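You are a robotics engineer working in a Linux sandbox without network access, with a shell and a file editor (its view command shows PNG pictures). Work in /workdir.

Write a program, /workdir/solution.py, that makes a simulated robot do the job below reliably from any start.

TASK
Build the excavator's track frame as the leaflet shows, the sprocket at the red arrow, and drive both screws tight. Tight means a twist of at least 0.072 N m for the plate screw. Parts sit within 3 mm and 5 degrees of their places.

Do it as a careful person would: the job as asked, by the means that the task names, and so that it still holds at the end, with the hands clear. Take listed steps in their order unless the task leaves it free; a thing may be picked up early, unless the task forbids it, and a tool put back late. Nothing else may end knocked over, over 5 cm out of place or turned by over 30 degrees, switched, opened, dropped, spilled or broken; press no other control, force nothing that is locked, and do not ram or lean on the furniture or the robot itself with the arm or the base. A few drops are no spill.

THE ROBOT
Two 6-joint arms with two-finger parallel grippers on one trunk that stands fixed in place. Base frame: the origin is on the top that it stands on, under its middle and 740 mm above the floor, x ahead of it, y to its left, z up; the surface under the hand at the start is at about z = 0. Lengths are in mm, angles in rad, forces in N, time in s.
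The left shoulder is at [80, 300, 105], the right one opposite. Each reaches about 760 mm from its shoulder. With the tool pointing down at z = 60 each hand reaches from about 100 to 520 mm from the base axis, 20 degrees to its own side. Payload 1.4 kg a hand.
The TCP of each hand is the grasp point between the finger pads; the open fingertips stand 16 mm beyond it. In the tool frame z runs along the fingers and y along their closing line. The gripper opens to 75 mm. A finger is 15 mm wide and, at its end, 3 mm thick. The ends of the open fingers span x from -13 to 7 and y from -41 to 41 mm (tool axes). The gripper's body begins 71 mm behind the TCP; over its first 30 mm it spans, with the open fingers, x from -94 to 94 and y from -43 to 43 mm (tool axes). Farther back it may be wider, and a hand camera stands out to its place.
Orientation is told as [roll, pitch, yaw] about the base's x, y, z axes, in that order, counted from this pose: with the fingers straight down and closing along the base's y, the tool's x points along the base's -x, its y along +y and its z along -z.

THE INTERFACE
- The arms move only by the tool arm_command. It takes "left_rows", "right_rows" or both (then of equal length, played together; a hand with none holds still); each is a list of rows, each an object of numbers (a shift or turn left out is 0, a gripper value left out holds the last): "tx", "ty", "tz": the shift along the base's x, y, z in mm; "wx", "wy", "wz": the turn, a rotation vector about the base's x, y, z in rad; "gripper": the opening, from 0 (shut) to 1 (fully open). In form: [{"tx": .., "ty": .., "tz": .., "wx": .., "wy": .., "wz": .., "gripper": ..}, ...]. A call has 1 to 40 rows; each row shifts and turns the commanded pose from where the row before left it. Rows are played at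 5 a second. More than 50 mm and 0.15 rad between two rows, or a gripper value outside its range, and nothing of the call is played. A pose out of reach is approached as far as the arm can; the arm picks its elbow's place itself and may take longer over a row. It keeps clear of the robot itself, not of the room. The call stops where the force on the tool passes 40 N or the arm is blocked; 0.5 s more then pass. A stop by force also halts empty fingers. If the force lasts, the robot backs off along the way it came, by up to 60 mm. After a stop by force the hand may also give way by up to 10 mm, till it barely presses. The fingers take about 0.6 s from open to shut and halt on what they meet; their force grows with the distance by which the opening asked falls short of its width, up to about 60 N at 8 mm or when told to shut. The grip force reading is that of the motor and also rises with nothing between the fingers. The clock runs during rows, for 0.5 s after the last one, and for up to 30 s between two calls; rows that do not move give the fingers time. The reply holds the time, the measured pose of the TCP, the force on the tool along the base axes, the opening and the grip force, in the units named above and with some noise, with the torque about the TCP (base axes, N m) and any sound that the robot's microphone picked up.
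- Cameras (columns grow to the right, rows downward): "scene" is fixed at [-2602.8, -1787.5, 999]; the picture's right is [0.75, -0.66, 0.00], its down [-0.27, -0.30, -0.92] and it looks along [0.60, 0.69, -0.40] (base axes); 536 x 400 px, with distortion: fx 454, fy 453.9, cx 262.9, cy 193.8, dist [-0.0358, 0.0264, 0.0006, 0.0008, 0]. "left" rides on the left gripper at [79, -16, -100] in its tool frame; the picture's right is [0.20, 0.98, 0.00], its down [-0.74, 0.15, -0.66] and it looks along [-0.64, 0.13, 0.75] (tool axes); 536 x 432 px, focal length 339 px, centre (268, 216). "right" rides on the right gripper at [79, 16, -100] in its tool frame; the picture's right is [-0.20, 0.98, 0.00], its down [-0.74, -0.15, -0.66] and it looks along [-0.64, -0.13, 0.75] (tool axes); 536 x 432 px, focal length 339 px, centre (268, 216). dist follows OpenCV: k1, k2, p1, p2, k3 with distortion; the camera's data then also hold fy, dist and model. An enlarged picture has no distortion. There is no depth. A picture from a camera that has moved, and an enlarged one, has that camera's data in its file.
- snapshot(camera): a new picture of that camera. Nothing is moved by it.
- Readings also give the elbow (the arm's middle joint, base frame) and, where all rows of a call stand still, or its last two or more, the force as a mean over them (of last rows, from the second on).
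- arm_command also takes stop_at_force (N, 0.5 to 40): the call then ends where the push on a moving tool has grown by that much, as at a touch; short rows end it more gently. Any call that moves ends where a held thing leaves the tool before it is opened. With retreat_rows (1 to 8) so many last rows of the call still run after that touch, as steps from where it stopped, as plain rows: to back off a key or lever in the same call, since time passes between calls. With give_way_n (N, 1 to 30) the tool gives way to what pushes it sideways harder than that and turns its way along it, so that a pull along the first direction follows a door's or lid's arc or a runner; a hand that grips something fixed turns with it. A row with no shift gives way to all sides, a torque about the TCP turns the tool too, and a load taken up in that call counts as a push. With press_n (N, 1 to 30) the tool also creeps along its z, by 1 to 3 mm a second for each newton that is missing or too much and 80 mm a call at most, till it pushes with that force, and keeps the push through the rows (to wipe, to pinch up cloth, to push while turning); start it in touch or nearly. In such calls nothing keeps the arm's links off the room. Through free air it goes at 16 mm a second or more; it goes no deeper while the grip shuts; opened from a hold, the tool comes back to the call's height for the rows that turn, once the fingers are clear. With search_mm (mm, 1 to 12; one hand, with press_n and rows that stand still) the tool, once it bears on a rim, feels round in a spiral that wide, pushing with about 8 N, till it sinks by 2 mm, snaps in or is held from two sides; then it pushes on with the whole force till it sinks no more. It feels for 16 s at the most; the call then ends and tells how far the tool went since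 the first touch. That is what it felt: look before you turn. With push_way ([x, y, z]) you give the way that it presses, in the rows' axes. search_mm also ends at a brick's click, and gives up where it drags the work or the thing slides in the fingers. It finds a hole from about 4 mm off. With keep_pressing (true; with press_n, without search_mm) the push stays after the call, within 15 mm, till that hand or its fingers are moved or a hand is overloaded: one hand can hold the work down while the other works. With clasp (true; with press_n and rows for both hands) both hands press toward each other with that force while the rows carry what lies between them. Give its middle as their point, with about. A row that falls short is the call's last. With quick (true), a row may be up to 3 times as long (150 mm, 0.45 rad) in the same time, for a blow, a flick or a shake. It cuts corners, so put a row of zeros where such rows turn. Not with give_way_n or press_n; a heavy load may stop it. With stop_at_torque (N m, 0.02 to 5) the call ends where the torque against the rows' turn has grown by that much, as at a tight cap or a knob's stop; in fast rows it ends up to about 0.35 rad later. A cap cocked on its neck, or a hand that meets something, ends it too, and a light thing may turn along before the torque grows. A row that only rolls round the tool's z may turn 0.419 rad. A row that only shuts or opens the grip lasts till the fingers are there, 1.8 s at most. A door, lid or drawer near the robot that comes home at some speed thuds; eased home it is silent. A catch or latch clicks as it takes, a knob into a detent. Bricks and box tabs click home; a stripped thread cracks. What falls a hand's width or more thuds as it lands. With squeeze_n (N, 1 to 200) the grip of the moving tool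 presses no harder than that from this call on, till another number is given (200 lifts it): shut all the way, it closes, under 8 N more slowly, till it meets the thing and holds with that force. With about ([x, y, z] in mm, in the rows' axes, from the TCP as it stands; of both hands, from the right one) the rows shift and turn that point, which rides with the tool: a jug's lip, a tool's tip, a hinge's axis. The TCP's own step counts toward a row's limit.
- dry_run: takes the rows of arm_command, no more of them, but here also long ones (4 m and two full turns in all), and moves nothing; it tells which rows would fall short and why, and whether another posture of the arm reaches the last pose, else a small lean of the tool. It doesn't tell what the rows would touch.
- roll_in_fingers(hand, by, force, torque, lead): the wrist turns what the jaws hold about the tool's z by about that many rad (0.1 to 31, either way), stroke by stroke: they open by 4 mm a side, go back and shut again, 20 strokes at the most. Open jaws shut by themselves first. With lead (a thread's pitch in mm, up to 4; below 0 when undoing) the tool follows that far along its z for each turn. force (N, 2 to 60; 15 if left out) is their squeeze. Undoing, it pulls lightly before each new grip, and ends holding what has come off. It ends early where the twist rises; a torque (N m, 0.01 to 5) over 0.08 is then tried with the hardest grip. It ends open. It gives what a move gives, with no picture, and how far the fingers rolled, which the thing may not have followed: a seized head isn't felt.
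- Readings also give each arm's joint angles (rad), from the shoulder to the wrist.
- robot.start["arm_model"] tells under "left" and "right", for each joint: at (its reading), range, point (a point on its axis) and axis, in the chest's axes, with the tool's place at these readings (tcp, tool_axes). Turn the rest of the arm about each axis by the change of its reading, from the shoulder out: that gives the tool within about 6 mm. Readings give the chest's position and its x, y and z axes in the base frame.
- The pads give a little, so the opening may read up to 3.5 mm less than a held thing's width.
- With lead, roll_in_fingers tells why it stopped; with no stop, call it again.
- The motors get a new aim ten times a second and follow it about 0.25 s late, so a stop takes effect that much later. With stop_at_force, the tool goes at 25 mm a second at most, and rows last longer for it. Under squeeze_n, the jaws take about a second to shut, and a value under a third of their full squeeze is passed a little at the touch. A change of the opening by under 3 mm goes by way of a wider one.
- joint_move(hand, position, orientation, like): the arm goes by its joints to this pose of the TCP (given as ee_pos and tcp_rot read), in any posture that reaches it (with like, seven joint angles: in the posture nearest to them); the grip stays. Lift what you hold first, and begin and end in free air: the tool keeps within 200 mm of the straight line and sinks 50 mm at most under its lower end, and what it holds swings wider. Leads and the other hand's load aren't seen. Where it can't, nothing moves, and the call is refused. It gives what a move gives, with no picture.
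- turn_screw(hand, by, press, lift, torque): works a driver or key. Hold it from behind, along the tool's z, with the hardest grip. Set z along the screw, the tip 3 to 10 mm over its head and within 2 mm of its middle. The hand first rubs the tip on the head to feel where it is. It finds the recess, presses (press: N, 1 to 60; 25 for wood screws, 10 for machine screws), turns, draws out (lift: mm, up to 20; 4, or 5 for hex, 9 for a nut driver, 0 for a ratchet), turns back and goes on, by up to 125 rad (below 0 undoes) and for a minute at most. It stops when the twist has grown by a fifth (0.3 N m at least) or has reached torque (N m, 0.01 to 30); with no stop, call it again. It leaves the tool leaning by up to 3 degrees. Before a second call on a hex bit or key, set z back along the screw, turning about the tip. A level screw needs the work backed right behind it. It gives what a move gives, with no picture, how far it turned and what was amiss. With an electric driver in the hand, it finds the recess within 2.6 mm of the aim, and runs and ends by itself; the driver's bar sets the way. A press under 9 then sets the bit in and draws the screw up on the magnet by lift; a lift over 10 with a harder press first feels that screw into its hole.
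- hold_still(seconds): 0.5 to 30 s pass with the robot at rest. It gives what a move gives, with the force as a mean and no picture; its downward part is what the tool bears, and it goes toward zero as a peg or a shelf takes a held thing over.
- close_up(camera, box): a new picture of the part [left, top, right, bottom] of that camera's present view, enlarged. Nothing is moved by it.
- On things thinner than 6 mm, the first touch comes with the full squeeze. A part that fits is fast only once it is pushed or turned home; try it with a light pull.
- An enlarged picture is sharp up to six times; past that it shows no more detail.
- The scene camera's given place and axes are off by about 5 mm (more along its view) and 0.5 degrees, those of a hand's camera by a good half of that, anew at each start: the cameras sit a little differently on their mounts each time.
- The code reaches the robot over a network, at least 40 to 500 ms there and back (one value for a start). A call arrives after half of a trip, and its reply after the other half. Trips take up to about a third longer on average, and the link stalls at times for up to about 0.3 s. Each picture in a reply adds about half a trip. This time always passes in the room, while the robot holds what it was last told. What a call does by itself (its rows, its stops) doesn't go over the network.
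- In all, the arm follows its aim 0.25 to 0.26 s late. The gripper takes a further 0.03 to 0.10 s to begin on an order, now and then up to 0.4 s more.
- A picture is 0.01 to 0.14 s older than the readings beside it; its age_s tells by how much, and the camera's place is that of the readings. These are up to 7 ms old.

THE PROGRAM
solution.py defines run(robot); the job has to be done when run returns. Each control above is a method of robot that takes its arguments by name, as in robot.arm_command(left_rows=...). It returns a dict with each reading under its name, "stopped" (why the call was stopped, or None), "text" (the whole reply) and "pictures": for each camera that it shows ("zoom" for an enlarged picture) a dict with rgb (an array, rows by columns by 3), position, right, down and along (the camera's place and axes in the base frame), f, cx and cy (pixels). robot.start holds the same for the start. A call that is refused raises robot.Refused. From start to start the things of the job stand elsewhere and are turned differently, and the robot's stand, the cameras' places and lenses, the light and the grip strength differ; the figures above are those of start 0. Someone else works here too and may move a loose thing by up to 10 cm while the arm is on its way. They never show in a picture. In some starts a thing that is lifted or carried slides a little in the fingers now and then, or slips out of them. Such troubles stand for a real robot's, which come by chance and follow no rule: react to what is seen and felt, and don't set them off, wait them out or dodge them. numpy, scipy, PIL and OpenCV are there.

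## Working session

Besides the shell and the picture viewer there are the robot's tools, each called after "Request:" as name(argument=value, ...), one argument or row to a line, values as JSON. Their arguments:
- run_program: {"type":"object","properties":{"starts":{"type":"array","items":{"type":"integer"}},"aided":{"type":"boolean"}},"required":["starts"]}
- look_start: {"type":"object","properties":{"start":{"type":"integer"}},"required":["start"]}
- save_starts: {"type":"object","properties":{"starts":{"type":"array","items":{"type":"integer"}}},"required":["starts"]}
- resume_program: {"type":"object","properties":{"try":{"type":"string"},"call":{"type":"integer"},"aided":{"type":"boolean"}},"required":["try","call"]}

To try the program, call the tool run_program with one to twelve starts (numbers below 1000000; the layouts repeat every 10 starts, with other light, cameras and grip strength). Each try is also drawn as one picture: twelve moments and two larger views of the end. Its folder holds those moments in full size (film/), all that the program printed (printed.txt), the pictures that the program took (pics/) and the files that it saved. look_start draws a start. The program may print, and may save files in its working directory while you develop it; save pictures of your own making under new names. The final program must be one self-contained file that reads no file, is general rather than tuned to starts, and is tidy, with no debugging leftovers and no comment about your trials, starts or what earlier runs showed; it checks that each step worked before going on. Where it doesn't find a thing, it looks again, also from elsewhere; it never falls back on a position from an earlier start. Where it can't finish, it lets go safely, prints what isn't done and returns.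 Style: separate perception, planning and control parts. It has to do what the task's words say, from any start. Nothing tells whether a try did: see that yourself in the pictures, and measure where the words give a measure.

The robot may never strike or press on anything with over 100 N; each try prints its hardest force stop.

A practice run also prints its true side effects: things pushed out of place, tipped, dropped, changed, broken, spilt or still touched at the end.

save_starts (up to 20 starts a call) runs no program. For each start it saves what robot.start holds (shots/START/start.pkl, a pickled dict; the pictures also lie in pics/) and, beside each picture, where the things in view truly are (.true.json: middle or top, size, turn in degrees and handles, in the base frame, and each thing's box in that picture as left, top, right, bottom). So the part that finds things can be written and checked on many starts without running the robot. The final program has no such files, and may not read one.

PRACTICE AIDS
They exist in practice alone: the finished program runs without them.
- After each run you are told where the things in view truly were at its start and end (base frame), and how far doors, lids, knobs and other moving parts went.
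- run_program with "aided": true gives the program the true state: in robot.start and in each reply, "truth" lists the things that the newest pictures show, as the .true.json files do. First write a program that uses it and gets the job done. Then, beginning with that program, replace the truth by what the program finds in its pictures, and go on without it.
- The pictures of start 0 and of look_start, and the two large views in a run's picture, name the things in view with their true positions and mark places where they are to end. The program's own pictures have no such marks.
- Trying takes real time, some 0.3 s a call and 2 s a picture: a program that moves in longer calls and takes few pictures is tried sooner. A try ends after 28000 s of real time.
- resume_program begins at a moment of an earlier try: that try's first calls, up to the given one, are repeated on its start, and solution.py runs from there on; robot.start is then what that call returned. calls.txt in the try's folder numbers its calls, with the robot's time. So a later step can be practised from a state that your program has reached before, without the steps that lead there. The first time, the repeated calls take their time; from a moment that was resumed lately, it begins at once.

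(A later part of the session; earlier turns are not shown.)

View /tmp/a.png

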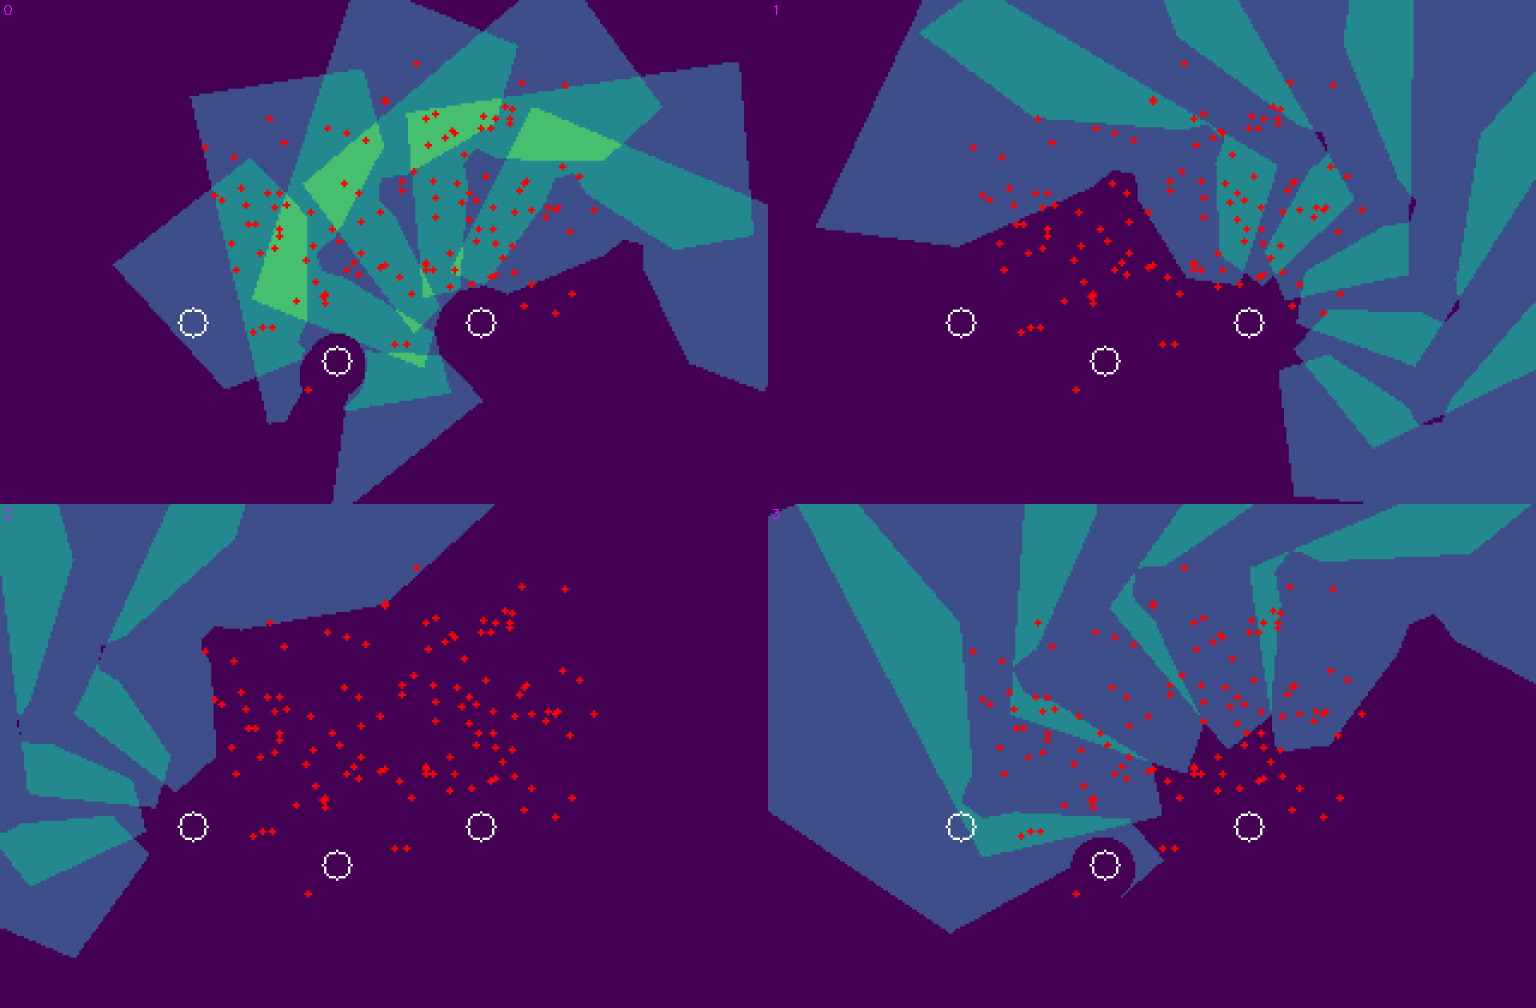

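```bash
cd /workdir; ls; ls src dev runs; wc -l src/*.py dev/dv.py; cat src/a_geometry.py src/b_shapes.py
```

```text
dev
pics
runs
shots
solution.py
src
start0
dev:
__pycache__
arm20.pkl
ba.py
cal20.pkl
conv7.py
dv.py
errm.py
errm2.py
geo.py
geo1.pkl
geo2.pkl
geo2.py
geo3.py
kin.py
lay.py
layouts.pkl
lib0.py
mont.py
poses0.pkl
poses3.pkl
s7.pkl
sh.py
t1.py
t2.py
t3.py
t4.py
t5.py
t6.py
t7.py
t8.py
t9.py
truecam.py
vis0.py

runs:
002_start1
003_start0
004_start0
005_start1
005_start2
005_start3
005_start4
005_start5
005_start6
005_start7
005_start8
005_start9
006_start10
007_start20
007_start7
008_start20
009_start20
010_start20
011_start20
012_start20
013_start20
014_start20
015_start20
016_start20
017_start20
018_start20
019_start20
020_start20
021_start20
022_start20
023_start20
024_start20
026_start20

src:
__pycache__
a_geometry.py
b_shapes.py
c_arm.py
d_fit.py
f_plan.py
g_hand.py
h_job.py
  113 src/a_geometry.py
  195 src/b_shapes.py
  142 src/c_arm.py
  258 src/d_fit.py
  158 src/f_plan.py
  119 src/g_hand.py
  223 src/h_job.py
   80 dev/dv.py
 1288 total
"""Builds the excavator's track frame as its leaflet shows and drives both screws tight.

Parts of this file: geometry, the known shapes, the arm model, perception, planning, control, the job.
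Lengths are in mm and angles in rad.  A pose is a 4 x 4 matrix.
"""
import itertools
from dataclasses import dataclass, field
from functools import cache, cached_property

import cv2
import numpy as np
from scipy.optimize import least_squares
from scipy.spatial import ConvexHull
from scipy.spatial.transform import Rotation

# ======================================================================================================
# Geometry
# ======================================================================================================

UP = np.array([0.0, 0.0, 1.0])
FINGERS_DOWN = np.diag([-1.0, 1.0, -1.0])


def unit(v):
    return v / np.maximum(np.linalg.norm(v, axis=-1, keepdims=True), 1e-12)


def norm(v):
    return float(np.linalg.norm(v))


def wrap(angle):
    return (angle + np.pi) % (2 * np.pi) - np.pi


def cross(a, b):
    return np.array([a[1] * b[2] - a[2] * b[1], a[2] * b[0] - a[0] * b[2], a[0] * b[1] - a[1] * b[0]])


def turn(vector):
    """The rotation matrix of a rotation vector."""
    x, y, z = vector
    angle = (x * x + y * y + z * z) ** 0.5
    if angle < 1e-12:
        return np.eye(3)
    k = np.array([[0, -z, y], [z, 0, -x], [-y, x, 0]]) / angle
    return np.eye(3) + np.sin(angle) * k + (1 - np.cos(angle)) * k @ k


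def turn_of(matrix):
    """The rotation vector of a rotation matrix."""
    return Rotation.from_matrix(matrix[:3, :3]).as_rotvec()


def turn_between(a, b):
    """The least rotation that takes direction a to direction b."""
    axis = cross(a, b)
    return turn(unit(axis) * np.arctan2(norm(axis), np.dot(a, b)))


def pose(position=(0, 0, 0), rotation=None):
    result = np.eye(4)
    result[:3, 3] = position
    if rotation is not None:
        result[:3, :3] = rotation
    return result


def flat_pose(x, y, yaw=0.0, z=0.0):
    return pose((x, y, z), turn((0, 0, yaw)))


def inverse(p):
    return pose(-p[:3, :3].T @ p[:3, 3], p[:3, :3].T)


def apply(p, points):
    return np.asarray(points, float) @ p[:3, :3].T + p[:3, 3]


def shifted(p, shift):
    return pose(p[:3, 3] + shift, p[:3, :3])


def turned_about(point, rotation):
    return pose(point - rotation @ point, rotation)


def nudged(p, step):
    """The pose shifted by step[:3] and turned about its own origin by step[3:]."""
    return pose(p[:3, 3] + step[:3], turn(step[3:]) @ p[:3, :3])


def difference(a, b):
    """The step that nudges pose b onto pose a."""
    return np.concatenate([a[:3, 3] - b[:3, 3], turn_of(a[:3, :3] @ b[:3, :3].T)])


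def yaw_of(p):
    return float(np.arctan2(p[1, 0], p[0, 0]))


def lean_of(p):
    return float(np.arccos(np.clip(p[2, 2], -1, 1)))


def heading(angle):
    return np.array([np.cos(angle), np.sin(angle), 0.0])


def hand_rotation(yaw, tilt=0.0):
    """Fingers down and closing level, the camera facing along yaw, the tips swung forward by tilt."""
    return turn((0, 0, yaw)) @ turn((0, -tilt, 0)) @ FINGERS_DOWN
from a_geometry import *
# ======================================================================================================
# The known shapes: the edges that a camera sees of each, and the solids with which it hides other things
# ======================================================================================================


def line_edge(a, b, count, inset=0.0):
    """Points along a straight edge, each with its tangent: rows of six numbers."""
    a, b = np.array(a, float), np.array(b, float)
    along = unit(b - a)
    steps = inset + (norm(b - a) - 2 * inset) * (np.arange(count) + 0.5) / count
    return np.hstack([a + steps[:, None] * along, np.tile(along, (count, 1))])


def circle_edge(x, y, z, radius, count):
    angle = 2 * np.pi * (np.arange(count) + 0.5) / count
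    c, s, zero = np.cos(angle), np.sin(angle), np.zeros(count)
    return np.column_stack([x + radius * c, y + radius * s, z + zero, -s, c, zero])


@dataclass
class Cylinder:
    radius: float
    bottom: float
    top: float
    x: float = 0.0
    y: float = 0.0

    def hides(self, points, eye, margin):
        rays = eye - points
        rise = np.where(np.abs(rays[:, 2]) < 1e-6, 1e-6, rays[:, 2])
        ends = (np.array([[self.bottom - margin], [self.top + margin]]) - points[:, 2]) / rise
        first, last = np.maximum(ends.min(0), 0), np.minimum(ends.max(0), 1)
        offset = points[:, :2] - (self.x, self.y)
        nearest = -(offset * rays[:, :2]).sum(1) / np.maximum((rays[:, :2] ** 2).sum(1), 1e-9)
        closest = offset + rays[:, :2] * np.clip(nearest, first, np.maximum(first, last))[:, None]
        return (first < last) & (np.linalg.norm(closest, axis=1) < self.radius + margin)


class Convex:
    def __init__(self, corners):
        self.corners = np.array(corners, float)
        self.planes = np.unique(ConvexHull(self.corners).equations.round(6), axis=0)

    @classmethod
    def box(cls, xs, ys, zs):
        return cls(list(itertools.product(xs, ys, zs)))

    def distance(self, points):
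        """A lower bound of the distance from the solid; negative inside."""
        return (points @ self.planes[:, :3].T + self.planes[:, 3]).max(-1)

    def hides(self, points, eye, margin):
        start = points @ self.planes[:, :3].T + self.planes[:, 3] - margin
        slope = (eye - points) @ self.planes[:, :3].T
        crossing = -start / np.where(np.abs(slope) < 1e-9, 1e-9, slope)
        first = np.where(slope < -1e-9, crossing, 0).max(1)
        last = np.where(slope > -1e-9, crossing, 1).min(1)
        return np.maximum(first, 0) < np.minimum(last, 1)


def unhidden(edges, eye, solids, margin):
    seen = np.ones(len(edges), bool)
    for solid in solids:
        seen &= ~solid.hides(edges[:, :3], eye, margin)
    return seen


def prism_edges(sides, bottom, top, eye, spacing, inset):
    """The silhouette of upright walls, each given by its two corners in counterclockwise order."""
    edges = []
    for a, b in sides:
        facing = np.dot(eye[:2] - a, (b[1] - a[1], a[0] - b[0])) > 0
        z = bottom if facing else top
        edges.append(line_edge((*a, z), (*b, z), int(norm(b - a) / spacing) + 1, inset))
    return edges


class Turned:
    """A part made on a lathe, standing on its z axis.

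    steps are its stacked cylinders and marks further circles on its top; held with the fingertips at grip_level
    it is grip_width wide.
    """
    turns = (0.0,)

    def __init__(self, name, steps, marks, grip_level, grip_width):
        self.name, self.marks = name, marks
        self.grip_level, self.grip_width = grip_level, grip_width
        self.solids = [Cylinder(*step) for step in steps]
        self.radius = max(solid.radius for solid in self.solids)
        self.height = max(z for _, z in marks)

    def round_edges(self, eye, solids):
        edges = [circle_edge(0, 0, z, radius, 24) for radius, z in self.marks]
        radii = [0] + [solid.radius for solid in solids] + [0]
        for below, solid, above in zip(radii, solids, radii[2:]):
            count = 36 if solid.radius < 20 else 56
            edges += [circle_edge(0, 0, z, solid.radius, count)
                      for z, neighbour in ((solid.bottom, below), (solid.top, above)) if neighbour < solid.radius]
            graze = np.arccos(min(1.0, solid.radius / max(norm(eye[:2]), 1e-6)))
            for side in (-graze, graze):
                foot = heading(np.arctan2(eye[1], eye[0]) + side) * solid.radius
                edges.append(line_edge(foot + solid.bottom * UP, foot + solid.top * UP,
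                                       int(round(solid.top - solid.bottom)) // 2 + 1))
        return edges

    def edges(self, eye):
        edges = np.vstack(self.round_edges(eye, self.solids))
        return edges[unhidden(edges, eye, self.solids, -0.08)]


class Sprocket(Turned):
    turns = np.radians(np.arange(-12, 12, 2.4))
    tooth = np.array([(23.5, -3.4), (29, -1.1), (29, 1.1), (23.5, 3.4)])

    def __init__(self):
        super().__init__("drive sprocket", [(23, 5, 11), (12, 11, 19.5)], [(6.95, 20), (6.25, 19.3)], 14, 24)
        self.radius = 29.0
        teeth = [self.tooth @ turn(UP * angle)[:2, :2] for angle in np.radians(np.arange(0, 360, 24))]
        self.sides = [side for tooth in teeth for side in zip(tooth, tooth[1:])]

    def edges(self, eye):
        edges = np.vstack(self.round_edges(eye, self.solids[1:]) + prism_edges(self.sides, 5, 10.8, eye, 2.5, 0.3))
        return edges[unhidden(edges, eye, self.solids, -0.08)]


BUSH = Turned("axle bush", [(9.5, 0, 3), (6, 3, 22.2)], [(4.75, 23), (4.2, 22.45)], 9, 12)
TRACK_ROLLER = Turned("track roller", [(12, 0.4, 2.9), (10.2, 2.9, 20), (12, 20, 22.5)], [(4, 23), (3.3, 22.3)], 10, 24)
CARRIER_ROLLER = Turned("carrier roller", [(8, 0.4, 8), (7, 8, 15), (8, 15, 22.5)], [(7.5, 23), (4, 23), (3.3, 22.3)],
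                        10, 16)
IDLER = Turned("idler wheel", [(24, 0.4, 7), (26.5, 7, 13), (24, 13, 19.6)], [(6.95, 20), (6.25, 19.3)], 4, 53)
SPROCKET = Sprocket()
SCREW = Turned("plate screw", [(2.5, 0.5, 12), (4.6, 12, 14.8)], [(3.7, 15.7), (2.9, 15.7)], 9.5, 9)

OUTLINE = np.array([(-88, -28), (88, -28), (134, -13), (134, 9), (80, 28), (-80, 28), (-134, 9), (-134, -13)], float)
ARROW = np.array([(-111, -2), (-83.5, -12), (-83.5, 8)])
AXLES = [(-122, -2), (122, -2)]
TRACK_PINS = [(-69, -21), (-23, -21), (23, -21), (69, -21)]
CARRIER_PINS = [(-70, 21), (70, 21)]
POSTS = [(-30, 10), (36, 10)]
SHEET, FLANGE, POST_TOP, PIN_TOP, AXLE_TOP, PLATE_THICKNESS = 5.0, 3.0, 29.0, 33.2, 36.0, 4.0


def sheet_edges(eye, bottom, top, face):
    """The outline that frame and side plate share, and the red arrow on the face of both."""
    edges = prism_edges(zip(OUTLINE, np.roll(OUTLINE, -1, 0)), bottom, top, eye, 3.5, 5)
    return edges + [line_edge((*a, face), (*b, face), 10, 2.5) for a, b in zip(ARROW, np.roll(ARROW, -1, 0))]


class Frame:
    name, radius = "track frame", 134.0
    solids = ([Cylinder(4.0, SHEET, 34.7, *at) for at in AXLES]
              + [Cylinder(2.95, SHEET, 31.95, *at) for at in TRACK_PINS + CARRIER_PINS]
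              + [Cylinder(4.9, SHEET, 28.5, *at) for at in POSTS])

    def edges(self, eye):
        sheet = np.vstack(sheet_edges(eye, 0.7, 4.7, SHEET))
        tops = [circle_edge(pin.x, pin.y, pin.top, pin.radius, 14) for pin in self.solids]
        threads = [circle_edge(*at, 28.5, 2.2, 10) for at in POSTS]
        return np.vstack([sheet[unhidden(sheet, eye, self.solids, 1.0)]] + tops + threads)


class Plate:
    name, radius = "side plate", 134.0
    solids = [Convex([(*corner, z) for corner in OUTLINE for z in (0, PLATE_THICKNESS)])]
    holes = [(at, 4.3) for at in AXLES] + [(at, 3.4) for at in TRACK_PINS + CARRIER_PINS] + [(at, 2.8) for at in POSTS]

    def edges(self, eye):
        rims = [circle_edge(*at, PLATE_THICKNESS, radius, 14) for at, radius in self.holes]
        return np.vstack(sheet_edges(eye, 0, PLATE_THICKNESS, PLATE_THICKNESS) + rims)


class Fingertips:
    """The outline of the ends of both fingers when they are fully open, in the tool's frame."""
    lines = [((5, 0, 15.8), (-5.5, 0, 16), 5), ((-6, 0, 15.3), (-15, 0, 6), 8), ((5, 0, 15.6), (5, 1, 15.6), 1),
             ((5, 1.3, 16.2), (5, 2.3, 16.2), 2), ((5, 3.1, 14.8), (5, 7.5, -9), 16)]

    def edges(self, eye):
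        return np.vstack([line_edge(*(np.add(end, (0, FULL_OPENING / 2, 0)) * (1, side, 1) for end in (a, b)), count)
                          for side in (-1, 1) for a, b, count in self.lines])


FRAME, PLATE, FINGERTIPS = Frame(), Plate(), Fingertips()
FULL_OPENING = 75.0


@cache
def gripper_solids(opening):
    """Both fingers, each in two pieces, and the gripper's body, in the tool's frame."""
    sections = [(16.5, -5.5, 5, 3), (6, -15, 6, 4.7), (-10, -22, 6, 8), (-58, -44, 6, 34)]
    fingers = [Convex([(x, side * (opening / 2 + y), z) for z, back, front, thick in piece
                       for x in (back, front) for y in (0, thick)])
               for side in (-1, 1) for piece in (sections[:3], sections[2:])]
    return fingers + [Convex.box((-75, 6), (-90, 90), (-100, -56))]
```

```bash
cd /workdir; cat src/c_arm.py src/d_fit.py
```

```text
from a_geometry import *
# ======================================================================================================
# The arm model
# ======================================================================================================

JOINTS = [0, 1, 3, 4, 5, 6]
FINGERTIP = np.array([0.0, 0.0, 16.0])


def read_tool(reply, side):
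    angles = reply[side + "_tcp_rot"]
    return pose(reply[side + "_ee_pos"], Rotation.from_euler("xyz", angles).as_matrix() @ FINGERS_DOWN)


def read_joints(reply, side):
    return np.array(reply[side + "_joint angles"])[JOINTS]


def read_camera(picture):
    axes = np.array([picture["right"], picture["down"], picture["along"]]).T
    return pose(picture["position"], Rotation.from_matrix(axes).as_matrix())


@dataclass
class Posture:
    """A point on and the direction of each joint's axis, and the torque that the arm's weight puts on it."""
    points: np.ndarray
    axes: np.ndarray
    torques: np.ndarray

    @property
    def leans(self):
        """To which side of its slack each joint is pressed, from -1 to 1."""
        return np.tanh(8 * self.torques)


class ArmModel:
    """An arm's kinematics, and what is known of the errors between its motor readings and where it really is."""

    OFFSET, GIVE, SLACK = slice(0, 6), slice(6, 12), slice(12, 18)
    BASE_TURN, BASE_SHIFT, TOOL_SHIFT, CAMERA_TURN = slice(18, 21), slice(21, 24), slice(24, 27), slice(27, 30)
    ERROR_SPREAD = np.r_[np.radians([2, 1.5, 1.5, 2.5, 2.5, 2.5]), np.radians([0.01, 0.06, 0.08, 0.3, 0.6, 0.8]),
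                         np.radians([0.01, 0.1, 0.1, 0.15, 0.15, 0.15]), np.radians([0.5, 1.5, 0.01]), 8, 8, 0.7,
                         [1.5] * 3, [0.006] * 3]

    def __init__(self, start, side):
        model = start["arm_model"][side]
        chest = pose(start["chest position"], np.array(start["chest axes"]).T)
        self.rest = np.array(model["at"])[JOINTS]
        self.low, self.high = np.array(model["range"])[JOINTS].T
        self.points = apply(chest, model["point"])[JOINTS]
        self.axes = unit(np.array(model["axis"])[JOINTS] @ chest[:3, :3].T)
        self.rest_tool = chest @ pose(model["tcp"], Rotation.from_matrix(np.array(model["tool_axes"]).T).as_matrix())
        self.base = self.points[0] * [1, 1, 0]
        self.given_mount = inverse(read_tool(start, side)) @ read_camera(start["pictures"][side])
        self.mount = self.given_mount
        self.errors = np.zeros(30)
        self.errors[self.GIVE] = np.radians([0, 0.06, 0.06, 0.45, 0.8, 0])
        self.certainty = np.diag(1 / self.ERROR_SPREAD ** 2)

    def forward(self, q):
        """The tool's pose as it is read at these joint readings, and the joints' points and axes."""
        rotation, shift = np.eye(3), np.zeros(3)
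        points, axes = np.empty((6, 3)), np.empty((6, 3))
        for i in range(6):
            points[i], axes[i] = rotation @ self.points[i] + shift, rotation @ self.axes[i]
            rotation = rotation @ turn(self.axes[i] * (q[i] - self.rest[i]))
            shift = points[i] - rotation @ self.points[i]
        return pose(shift, rotation) @ self.rest_tool, points, axes

    def posture(self, q):
        tool, points, axes = self.forward(q)
        masses = np.array([(points[1] + points[2]) / 2, (points[2] + points[3]) / 2, points[4],
                           apply(tool, (-30, 0, -110))])
        weights = np.array([13.7, 9.8, 7.8, 8.8]) / 1000
        carried = np.array([1, 2, 4, 5]) >= np.arange(6)[:, None]
        arms = masses - points[:, None]
        moments = arms[..., 0] * axes[:, None, 1] - arms[..., 1] * axes[:, None, 0]
        return Posture(points, axes, (moments * carried) @ weights)

    def base_error(self):
        return shifted(turned_about(self.points[0], turn(self.errors[self.BASE_TURN])), self.errors[self.BASE_SHIFT])

    def joint_errors(self, posture):
        return self.errors[self.OFFSET] + self.errors[self.GIVE] * posture.torques + self.errors[self.SLACK] * posture.leans

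    def bend(self, posture):
        motion = self.base_error()
        for point, axis, angle in zip(posture.points, posture.axes, self.joint_errors(posture)):
            motion = motion @ turned_about(point, turn(axis * angle))
        return motion

    def real(self, posture, reading):
        """Where the tool is when it is read so."""
        return self.bend(posture) @ reading @ pose(self.errors[self.TOOL_SHIFT])

    def reading(self, posture, tool):
        """How the tool is read when it is there."""
        return inverse(self.bend(posture)) @ tool @ pose(-self.errors[self.TOOL_SHIFT])

    def real_at(self, q):
        return self.real(self.posture(q), self.forward(q)[0])

    @property
    def camera_on_tool(self):
        return turned_about(FINGERTIP, turn(self.errors[self.CAMERA_TURN])) @ self.mount

    def sensitivity(self, posture, tool, point):
        """How each error shifts and turns a thing that the camera sees at this point."""
        def about(centres, axes):
            return np.hstack([np.cross(axes, point - centres), axes])

        joints = about(posture.points, posture.axes)
        return np.vstack([joints, joints * posture.torques[:, None], joints * posture.leans[:, None],
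                          about(self.points[0], np.eye(3)), np.eye(3, 6), tool[:3, :3].T @ np.eye(3, 6),
                          about(apply(tool, FINGERTIP), tool[:3, :3].T)]).T

    def azimuth(self, point):
        return float(np.arctan2(point[1] - self.base[1], point[0] - self.base[0]))

    def radius(self, point):
        return norm(np.asarray(point)[:2] - self.base[:2])

    def solve(self, tool, near=None, margin=0.03):
        """The joint readings that really put the tool there, or None where it is out of reach."""
        tool = inverse(self.base_error()) @ tool @ pose(-self.errors[self.TOOL_SHIFT])
        if near is None:
            azimuth = self.azimuth(apply(tool, (-43, 0, -166)))
            roll = wrap(azimuth - np.arctan2(-tool[0, 1], tool[1, 1]))
            near = np.array([azimuth, 0.4, 1.6, 1.0, np.pi / 2, roll])
        q = np.array(near, float)
        weights = np.array([1, 1, 1, 200, 200, 200])
        for _ in range(20):
            now, points, axes = self.forward(q)
            miss = difference(tool, now) * weights
            if norm(miss) < 0.05:
                q = q - self.joint_errors(self.posture(q))
                return q if np.all((q > self.low + margin) & (q < self.high - margin)) else None
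            jacobian = np.vstack([np.cross(axes, now[:3, 3] - points).T, 200 * axes.T])
            step = np.linalg.solve(jacobian.T @ jacobian + np.eye(6), jacobian.T @ miss)
            q = np.clip(q + step * min(1, 0.6 / np.abs(step).max()), self.low - 0.3, self.high + 0.3)
        return None
from b_shapes import *
from c_arm import *
# ======================================================================================================
# Perception: fitting the known shapes to pictures
# ======================================================================================================

PICTURE_SIZE = np.array([536, 432])


class View:
    """A picture from a hand's camera, with what is needed to tell where that camera really was."""

    def __init__(self, picture, arm, q, opening):
        self.rgb = picture["rgb"]
        self.f = picture["f"]
        self.centre = np.array([picture["cx"], picture["cy"]]) - 0.5
        self.arm, self.opening = arm, opening
        self.posture = arm.posture(q)
        self.reading = read_camera(picture) @ inverse(arm.given_mount)
        lab = cv2.cvtColor(self.rgb.astype(np.float32) / 255, cv2.COLOR_RGB2Lab) * np.float32([1, 1.3, 1.3])
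        self.lab = cv2.GaussianBlur(lab, (0, 0), 0.7)
        self.gripper = gripper_solids(round(opening))
        self.update()

    def update(self):
        """Places the camera by the arm's present calibration."""
        self.tool = self.arm.real(self.posture, self.reading)
        self.camera = self.tool @ self.arm.camera_on_tool
        self.eye = self.camera[:3, 3]

    def pixels(self, points):
        local = (np.asarray(points, float) - self.eye) @ self.camera[:3, :3]
        return local[..., :2] / np.maximum(local[..., 2:], 1.0) * self.f + self.centre

    def rays(self, pixels):
        flat = (np.asarray(pixels, float) - self.centre) / self.f
        return unit(np.concatenate([flat, np.ones_like(flat[..., :1])], -1) @ self.camera[:3, :3].T)

    def on_level(self, pixels, z):
        rays = self.rays(pixels)
        return self.eye + rays * (z - self.eye[2]) / np.minimum(rays[..., 2:], -1e-3)

    def in_picture(self, pixels, border=3):
        return np.all((pixels > border) & (pixels < np.array(self.rgb.shape[1::-1]) - 1 - border), -1)

    def in_sight(self, points, others=(), margin=0.7):
        """Which points lie in the picture, hidden neither by the gripper nor by the other (shape, pose) things."""
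        seen = self.in_picture(self.pixels(points))
        for solids, place in [(self.gripper, self.tool)] + [(shape.solids, place) for shape, place in others]:
            back = inverse(place)
            seen &= unhidden(apply(back, points), apply(back, self.eye), solids, margin)
        return seen

    def outline(self, shape, place, others=()):
        """The shape's edge points as seen here: their places in the room and the picture, and their normals."""
        edges = shape.edges(apply(inverse(place), self.eye))
        points, tangents = apply(place, edges[:, :3]), edges[:, 3:] @ place[:3, :3].T
        if shape is not FINGERTIPS:
            seen = self.in_sight(points, others)
            points, tangents = points[seen], tangents[seen]
        pixels = self.pixels(points)
        return points, pixels, unit(self.pixels(points + 0.1 * tangents) - pixels)[:, ::-1] * (1, -1)

    def edge_peaks(self, pixels, normals, reach):
        """Along each normal: the offsets of the colour steps, and their strengths."""
        offsets = np.arange(-reach - 2, reach + 3)
        tangents = normals[:, ::-1] * (1, -1)
        grid = (pixels[:, None, None] + normals[:, None, None] * offsets[:, None, None]
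                + tangents[:, None, None] * np.array([-1.3, 0, 1.3])[:, None])
        colours = cv2.remap(self.lab, grid.reshape(len(pixels), -1, 2).astype(np.float32), None, cv2.INTER_LINEAR,
                            borderMode=cv2.BORDER_REPLICATE).reshape(len(pixels), len(offsets), 3, 3).mean(2)
        slope = np.linalg.norm(colours[:, 2:] - colours[:, :-2], axis=2) / 2
        before, at, after = slope[:, :-2], slope[:, 1:-1], slope[:, 2:]
        peak = (at >= before) & (at > after) & (at > 0.6)
        between = (before - after) / np.minimum(2 * (before - 2 * at + after), -1e-9)
        return offsets[2:-2] + np.where(peak, between, 0), np.where(peak, at, 0)

    @cached_property
    def edge_field(self):
        """Edge strength and direction at each pixel, as the two parts of a doubled angle."""
        lab = cv2.GaussianBlur(self.lab, (0, 0), 0.8)
        gx, gy = cv2.Sobel(lab, -1, 1, 0) / 8, cv2.Sobel(lab, -1, 0, 1) / 8
        xx, yy, xy = (gx * gx).sum(2), (gy * gy).sum(2), (gx * gy).sum(2)
        gain = 1 / (xx + yy + 1.5 ** 2)
        return [cv2.GaussianBlur(part * gain, (0, 0), 1.0) for part in (xx - yy, 2 * xy)]

    def match(self, pixels, normals, reach):
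        """How well these edge points meet the picture's edges at each shift of up to reach pixels."""
        size = 2 * reach + 1
        pixels = pixels.round().astype(int)
        corner = pixels.min(0)
        span = pixels.max(0) - corner + 1
        total = np.zeros((size, size), np.float32)
        weights = (normals[:, 0] ** 2 - normals[:, 1] ** 2, 2 * normals[:, 0] * normals[:, 1])
        for part, weight in zip(self.edge_field, weights):
            kernel = np.zeros(span[::-1], np.float32)
            np.add.at(kernel, tuple((pixels - corner).T[::-1]), weight)
            window = cv2.warpAffine(part, np.float32([[1, 0, reach - corner[0]], [0, 1, reach - corner[1]]]),
                                    tuple(int(n) for n in span + size - 1), flags=cv2.INTER_NEAREST)
            total += cv2.matchTemplate(window, kernel, cv2.TM_CCORR)
        return total / len(pixels)


@dataclass
class Fit:
    pose: np.ndarray
    share: float = 0.0
    count: int = 0
    information: np.ndarray = None


def search(view, shape, guess, reach, turns=(0.0,), scales=(1.0,), others=(), level=False):
    """The pose within reach (mm) of the guess at which the shape's edges best meet the picture's.

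    The guess is swung about the camera, or with level it slides over the table; it is tried at each turn about
    the line of sight (the upright, with level) and at each scale.
    """
    points = view.outline(shape, guess, others)[0]
    if len(points) < 10:
        return guess, 0.0
    middle = points.mean(0)
    sight = middle - view.eye
    reach = int(np.ceil(reach * view.f / norm(sight)))
    best = (guess, -1.0)
    for angle, scale in itertools.product(turns, scales):
        centre = view.eye + sight / scale
        tried = shifted(turned_about(middle, turn((UP if level else unit(sight)) * angle)) @ guess, centre - middle)
        points, pixels, normals = view.outline(shape, tried, others)
        if len(points) < 10:
            continue
        scores = view.match(pixels, normals, reach)
        row, column = np.unravel_index(scores.argmax(), scores.shape)
        if scores[row, column] > best[1]:
            pixel = view.pixels(centre) + (column - reach, row - reach)
            move = (pose(view.on_level(pixel, centre[2]) - centre) if level
                    else turned_about(view.eye, turn_between(unit(sight), view.rays(pixel))))
            best = (move @ tried, float(scores[row, column]))
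    return best


def refine(views, shape, guess, spread, others=(), widths=(4, 2.5, 1.5, 1, 0.8), expected=None):
    """Draws the shape's edges onto those in the pictures.

    spread tells how far (shifts and turns along the room's axes) the pose may lie from the expected one.
    """
    expected = guess if expected is None else expected
    prior = np.diag(1 / np.square(spread)) if np.ndim(spread) == 1 else np.linalg.inv(spread)
    place = guess
    for width in widths:
        rows, misses, strengths = [], [], []
        for view in views:
            points, pixels, normals = view.outline(shape, place, others)
            if not len(points):
                continue
            offsets, strength = view.edge_peaks(pixels, normals, int(2.5 * width) + 1)
            liking = np.sqrt(np.minimum(strength, 10)) * np.exp(-offsets ** 2 / (2 * (1.5 * width) ** 2))
            chosen = np.arange(len(points)), liking.argmax(1)
            local = (points - view.eye) @ view.camera[:3, :3]
            pull = np.column_stack([normals, -(normals * local[:, :2]).sum(1) / local[:, 2]])
            pull = (pull * view.f / local[:, 2:]) @ view.camera[:3, :3].T
            rows.append(np.hstack([pull, np.cross(points - place[:3, 3], pull)]))
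            misses.append(offsets[chosen])
            strengths.append(strength[chosen])
        if not rows:
            return Fit(guess, information=prior)
        jacobian, miss, strength = np.vstack(rows), np.concatenate(misses), np.concatenate(strengths)
        away, step = difference(place, expected), np.zeros(6)
        for _ in range(5):
            weight = np.minimum(strength, 3) / 3 / (1 + ((miss - jacobian @ step) / (0.7 * width + 0.3)) ** 2) ** 2
            information = jacobian.T @ (jacobian * weight[:, None])
            step = np.linalg.solve(information + prior, jacobian.T @ (weight * miss) - prior @ away)
        place = nudged(place, step)
    met = (np.abs(miss - jacobian @ step) < 1.2) & (strength > 0)
    return Fit(place, float(met.mean()), int(met.sum()), information)


def fit_sheet_freely(view, shape, guess, others=()):
    """The pose of the frame or the plate in a picture of an arm whose calibration can't be trusted yet."""
    spread = [20] * 3 + [0.1] * 3
    guess = search(view, shape, guess, 10 + 0.16 * norm(guess[:3, 3] - view.eye), np.radians(np.arange(-9, 10, 1.5)),
                   (0.9, 0.95, 1, 1.05, 1.1), others)[0]
    guess = refine([view], shape, guess, spread, others, (5, 3, 2, 1.2)).pose
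    guess = search(view, shape, guess, 6, np.radians([-1, 0, 1]), (0.98, 1, 1.02), others)[0]
    return refine([view], shape, guess, spread, others, (3, 2, 1.2, 0.8, 0.8))


def fit_lying(views, shape, guess, reach, turns, others=()):
    """The pose of a thing that rests level near the guess, searched in the first picture and refined in all."""
    guess = search(views[0], shape, guess, reach, turns, others=others, level=True)[0]
    return refine(views, shape, guess, [5, 5, 1.0, 0.006, 0.006, 0.1], others)


def fit_held(view, shape, guess):
    """The pose of a part between the fingers, where it may have slid or swung about their closing line."""
    across = view.tool[:3, 1]
    spread = np.zeros((6, 6))
    spread[:3, :3] = 2.0 ** 2 * np.eye(3) - (2.0 ** 2 - 0.5 ** 2) * np.outer(across, across)
    spread[3:, 3:] = 0.02 ** 2 * np.eye(3) + 0.04 ** 2 * np.outer(across, across) + np.outer(guess[:3, 2], guess[:3, 2])
    best = None
    for swing in (0, -0.15, 0.15, -0.3, 0.3):
        swung = turned_about(apply(guess, UP * shape.height * 0.7), turn(across * swing)) @ guess
        found = search(view, shape, swung, 5, (0.0,))[0]
        fit = refine([view], shape, found, spread, widths=(5, 3.5, 2.5, 1.5, 1, 0.8),
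                     expected=pose(found[:3, 3], swung[:3, :3]))
        if best is None or fit.share > best.share + 0.03:
            best = fit
        if best.share > 0.8:
            break
    return best


def fit_fingertips(view):
    """The tool's pose as a picture of its open fingertips shows it."""
    guess = search(view, FINGERTIPS, view.tool, 10, np.radians([-1, 0, 1]), np.arange(0.92, 1.09, 0.02))[0]
    return refine([view], FINGERTIPS, guess, [10] * 3 + [0.006] * 3, widths=(2, 1.2, 0.8, 0.8))


def sighting_noise(view, shape, fit):
    """The covariance of a thing's pose as found in one picture: of the fit, the shape's model and the arm's play."""
    centre = fit.pose[:3, 3]
    lever = np.eye(6)
    lever[:3, 3:] = np.cross(centre - apply(view.tool, (0, 0, -130)), np.eye(3)).T
    play = lever @ np.diag(np.square([0.25] * 3 + [0.002] * 3)) @ lever.T
    depth = np.r_[(centre - view.eye) * 0.15 / shape.radius, 0, 0, 0]
    lean = np.diag(np.square([0, 0, 0] + [0.4 / shape.radius] * 3))
    return np.linalg.inv(fit.information + 1e-4 * np.eye(6)) + play + np.outer(depth, depth) + lean


def learn(arm, shape, sightings, level=0.0, known=None):
    """Improves the arm's calibration by (view, fit) sightings of one thing that stands upright at that level.

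    known is its pose where the other arm has measured it.
    Returns the thing's pose, and for each sighting how many standard deviations of it stay unexplained.
    """
    seen = [inverse(view.camera) @ fit.pose for view, fit in sightings]
    whiten = [np.linalg.inv(np.linalg.cholesky(sighting_noise(view, shape, fit))) for view, fit in sightings]
    last = sightings[-1][1].pose
    place = flat_pose(last[0, 3], last[1, 3], yaw_of(last), level) if known is None else known
    free = np.eye(6)[:, [0, 1, 5]] * (known is None)
    before, count = arm.errors.copy(), len(arm.errors)
    for attempt in range(6):
        normal, gradient, unexplained = np.eye(count + 3) * 1e-6, np.zeros(count + 3), []
        normal[:count, :count] += arm.certainty
        gradient[:count] = arm.certainty @ (before - arm.errors)
        for (view, fit), relative, white in zip(sightings, seen, whiten):
            view.update()
            fit.pose = view.camera @ relative
            miss = white @ difference(place, fit.pose)
            jacobian = white @ np.hstack([arm.sensitivity(view.posture, view.tool, fit.pose[:3, 3]), -free])
            unexplained.append(norm(miss) / 6 ** 0.5)
            weight = 1 / (1 + (unexplained[-1] / 2.5) ** 2) if attempt > 1 else 1.0
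            normal += weight * jacobian.T @ jacobian
            gradient += weight * jacobian.T @ miss
        if attempt < 5:
            step = np.linalg.solve(normal, gradient)
            arm.errors, place = arm.errors + step[:count], nudged(place, free @ step[count:])
    arm.certainty = np.linalg.inv(np.linalg.inv(normal)[:count, :count])
    return place, np.array(unexplained)
```

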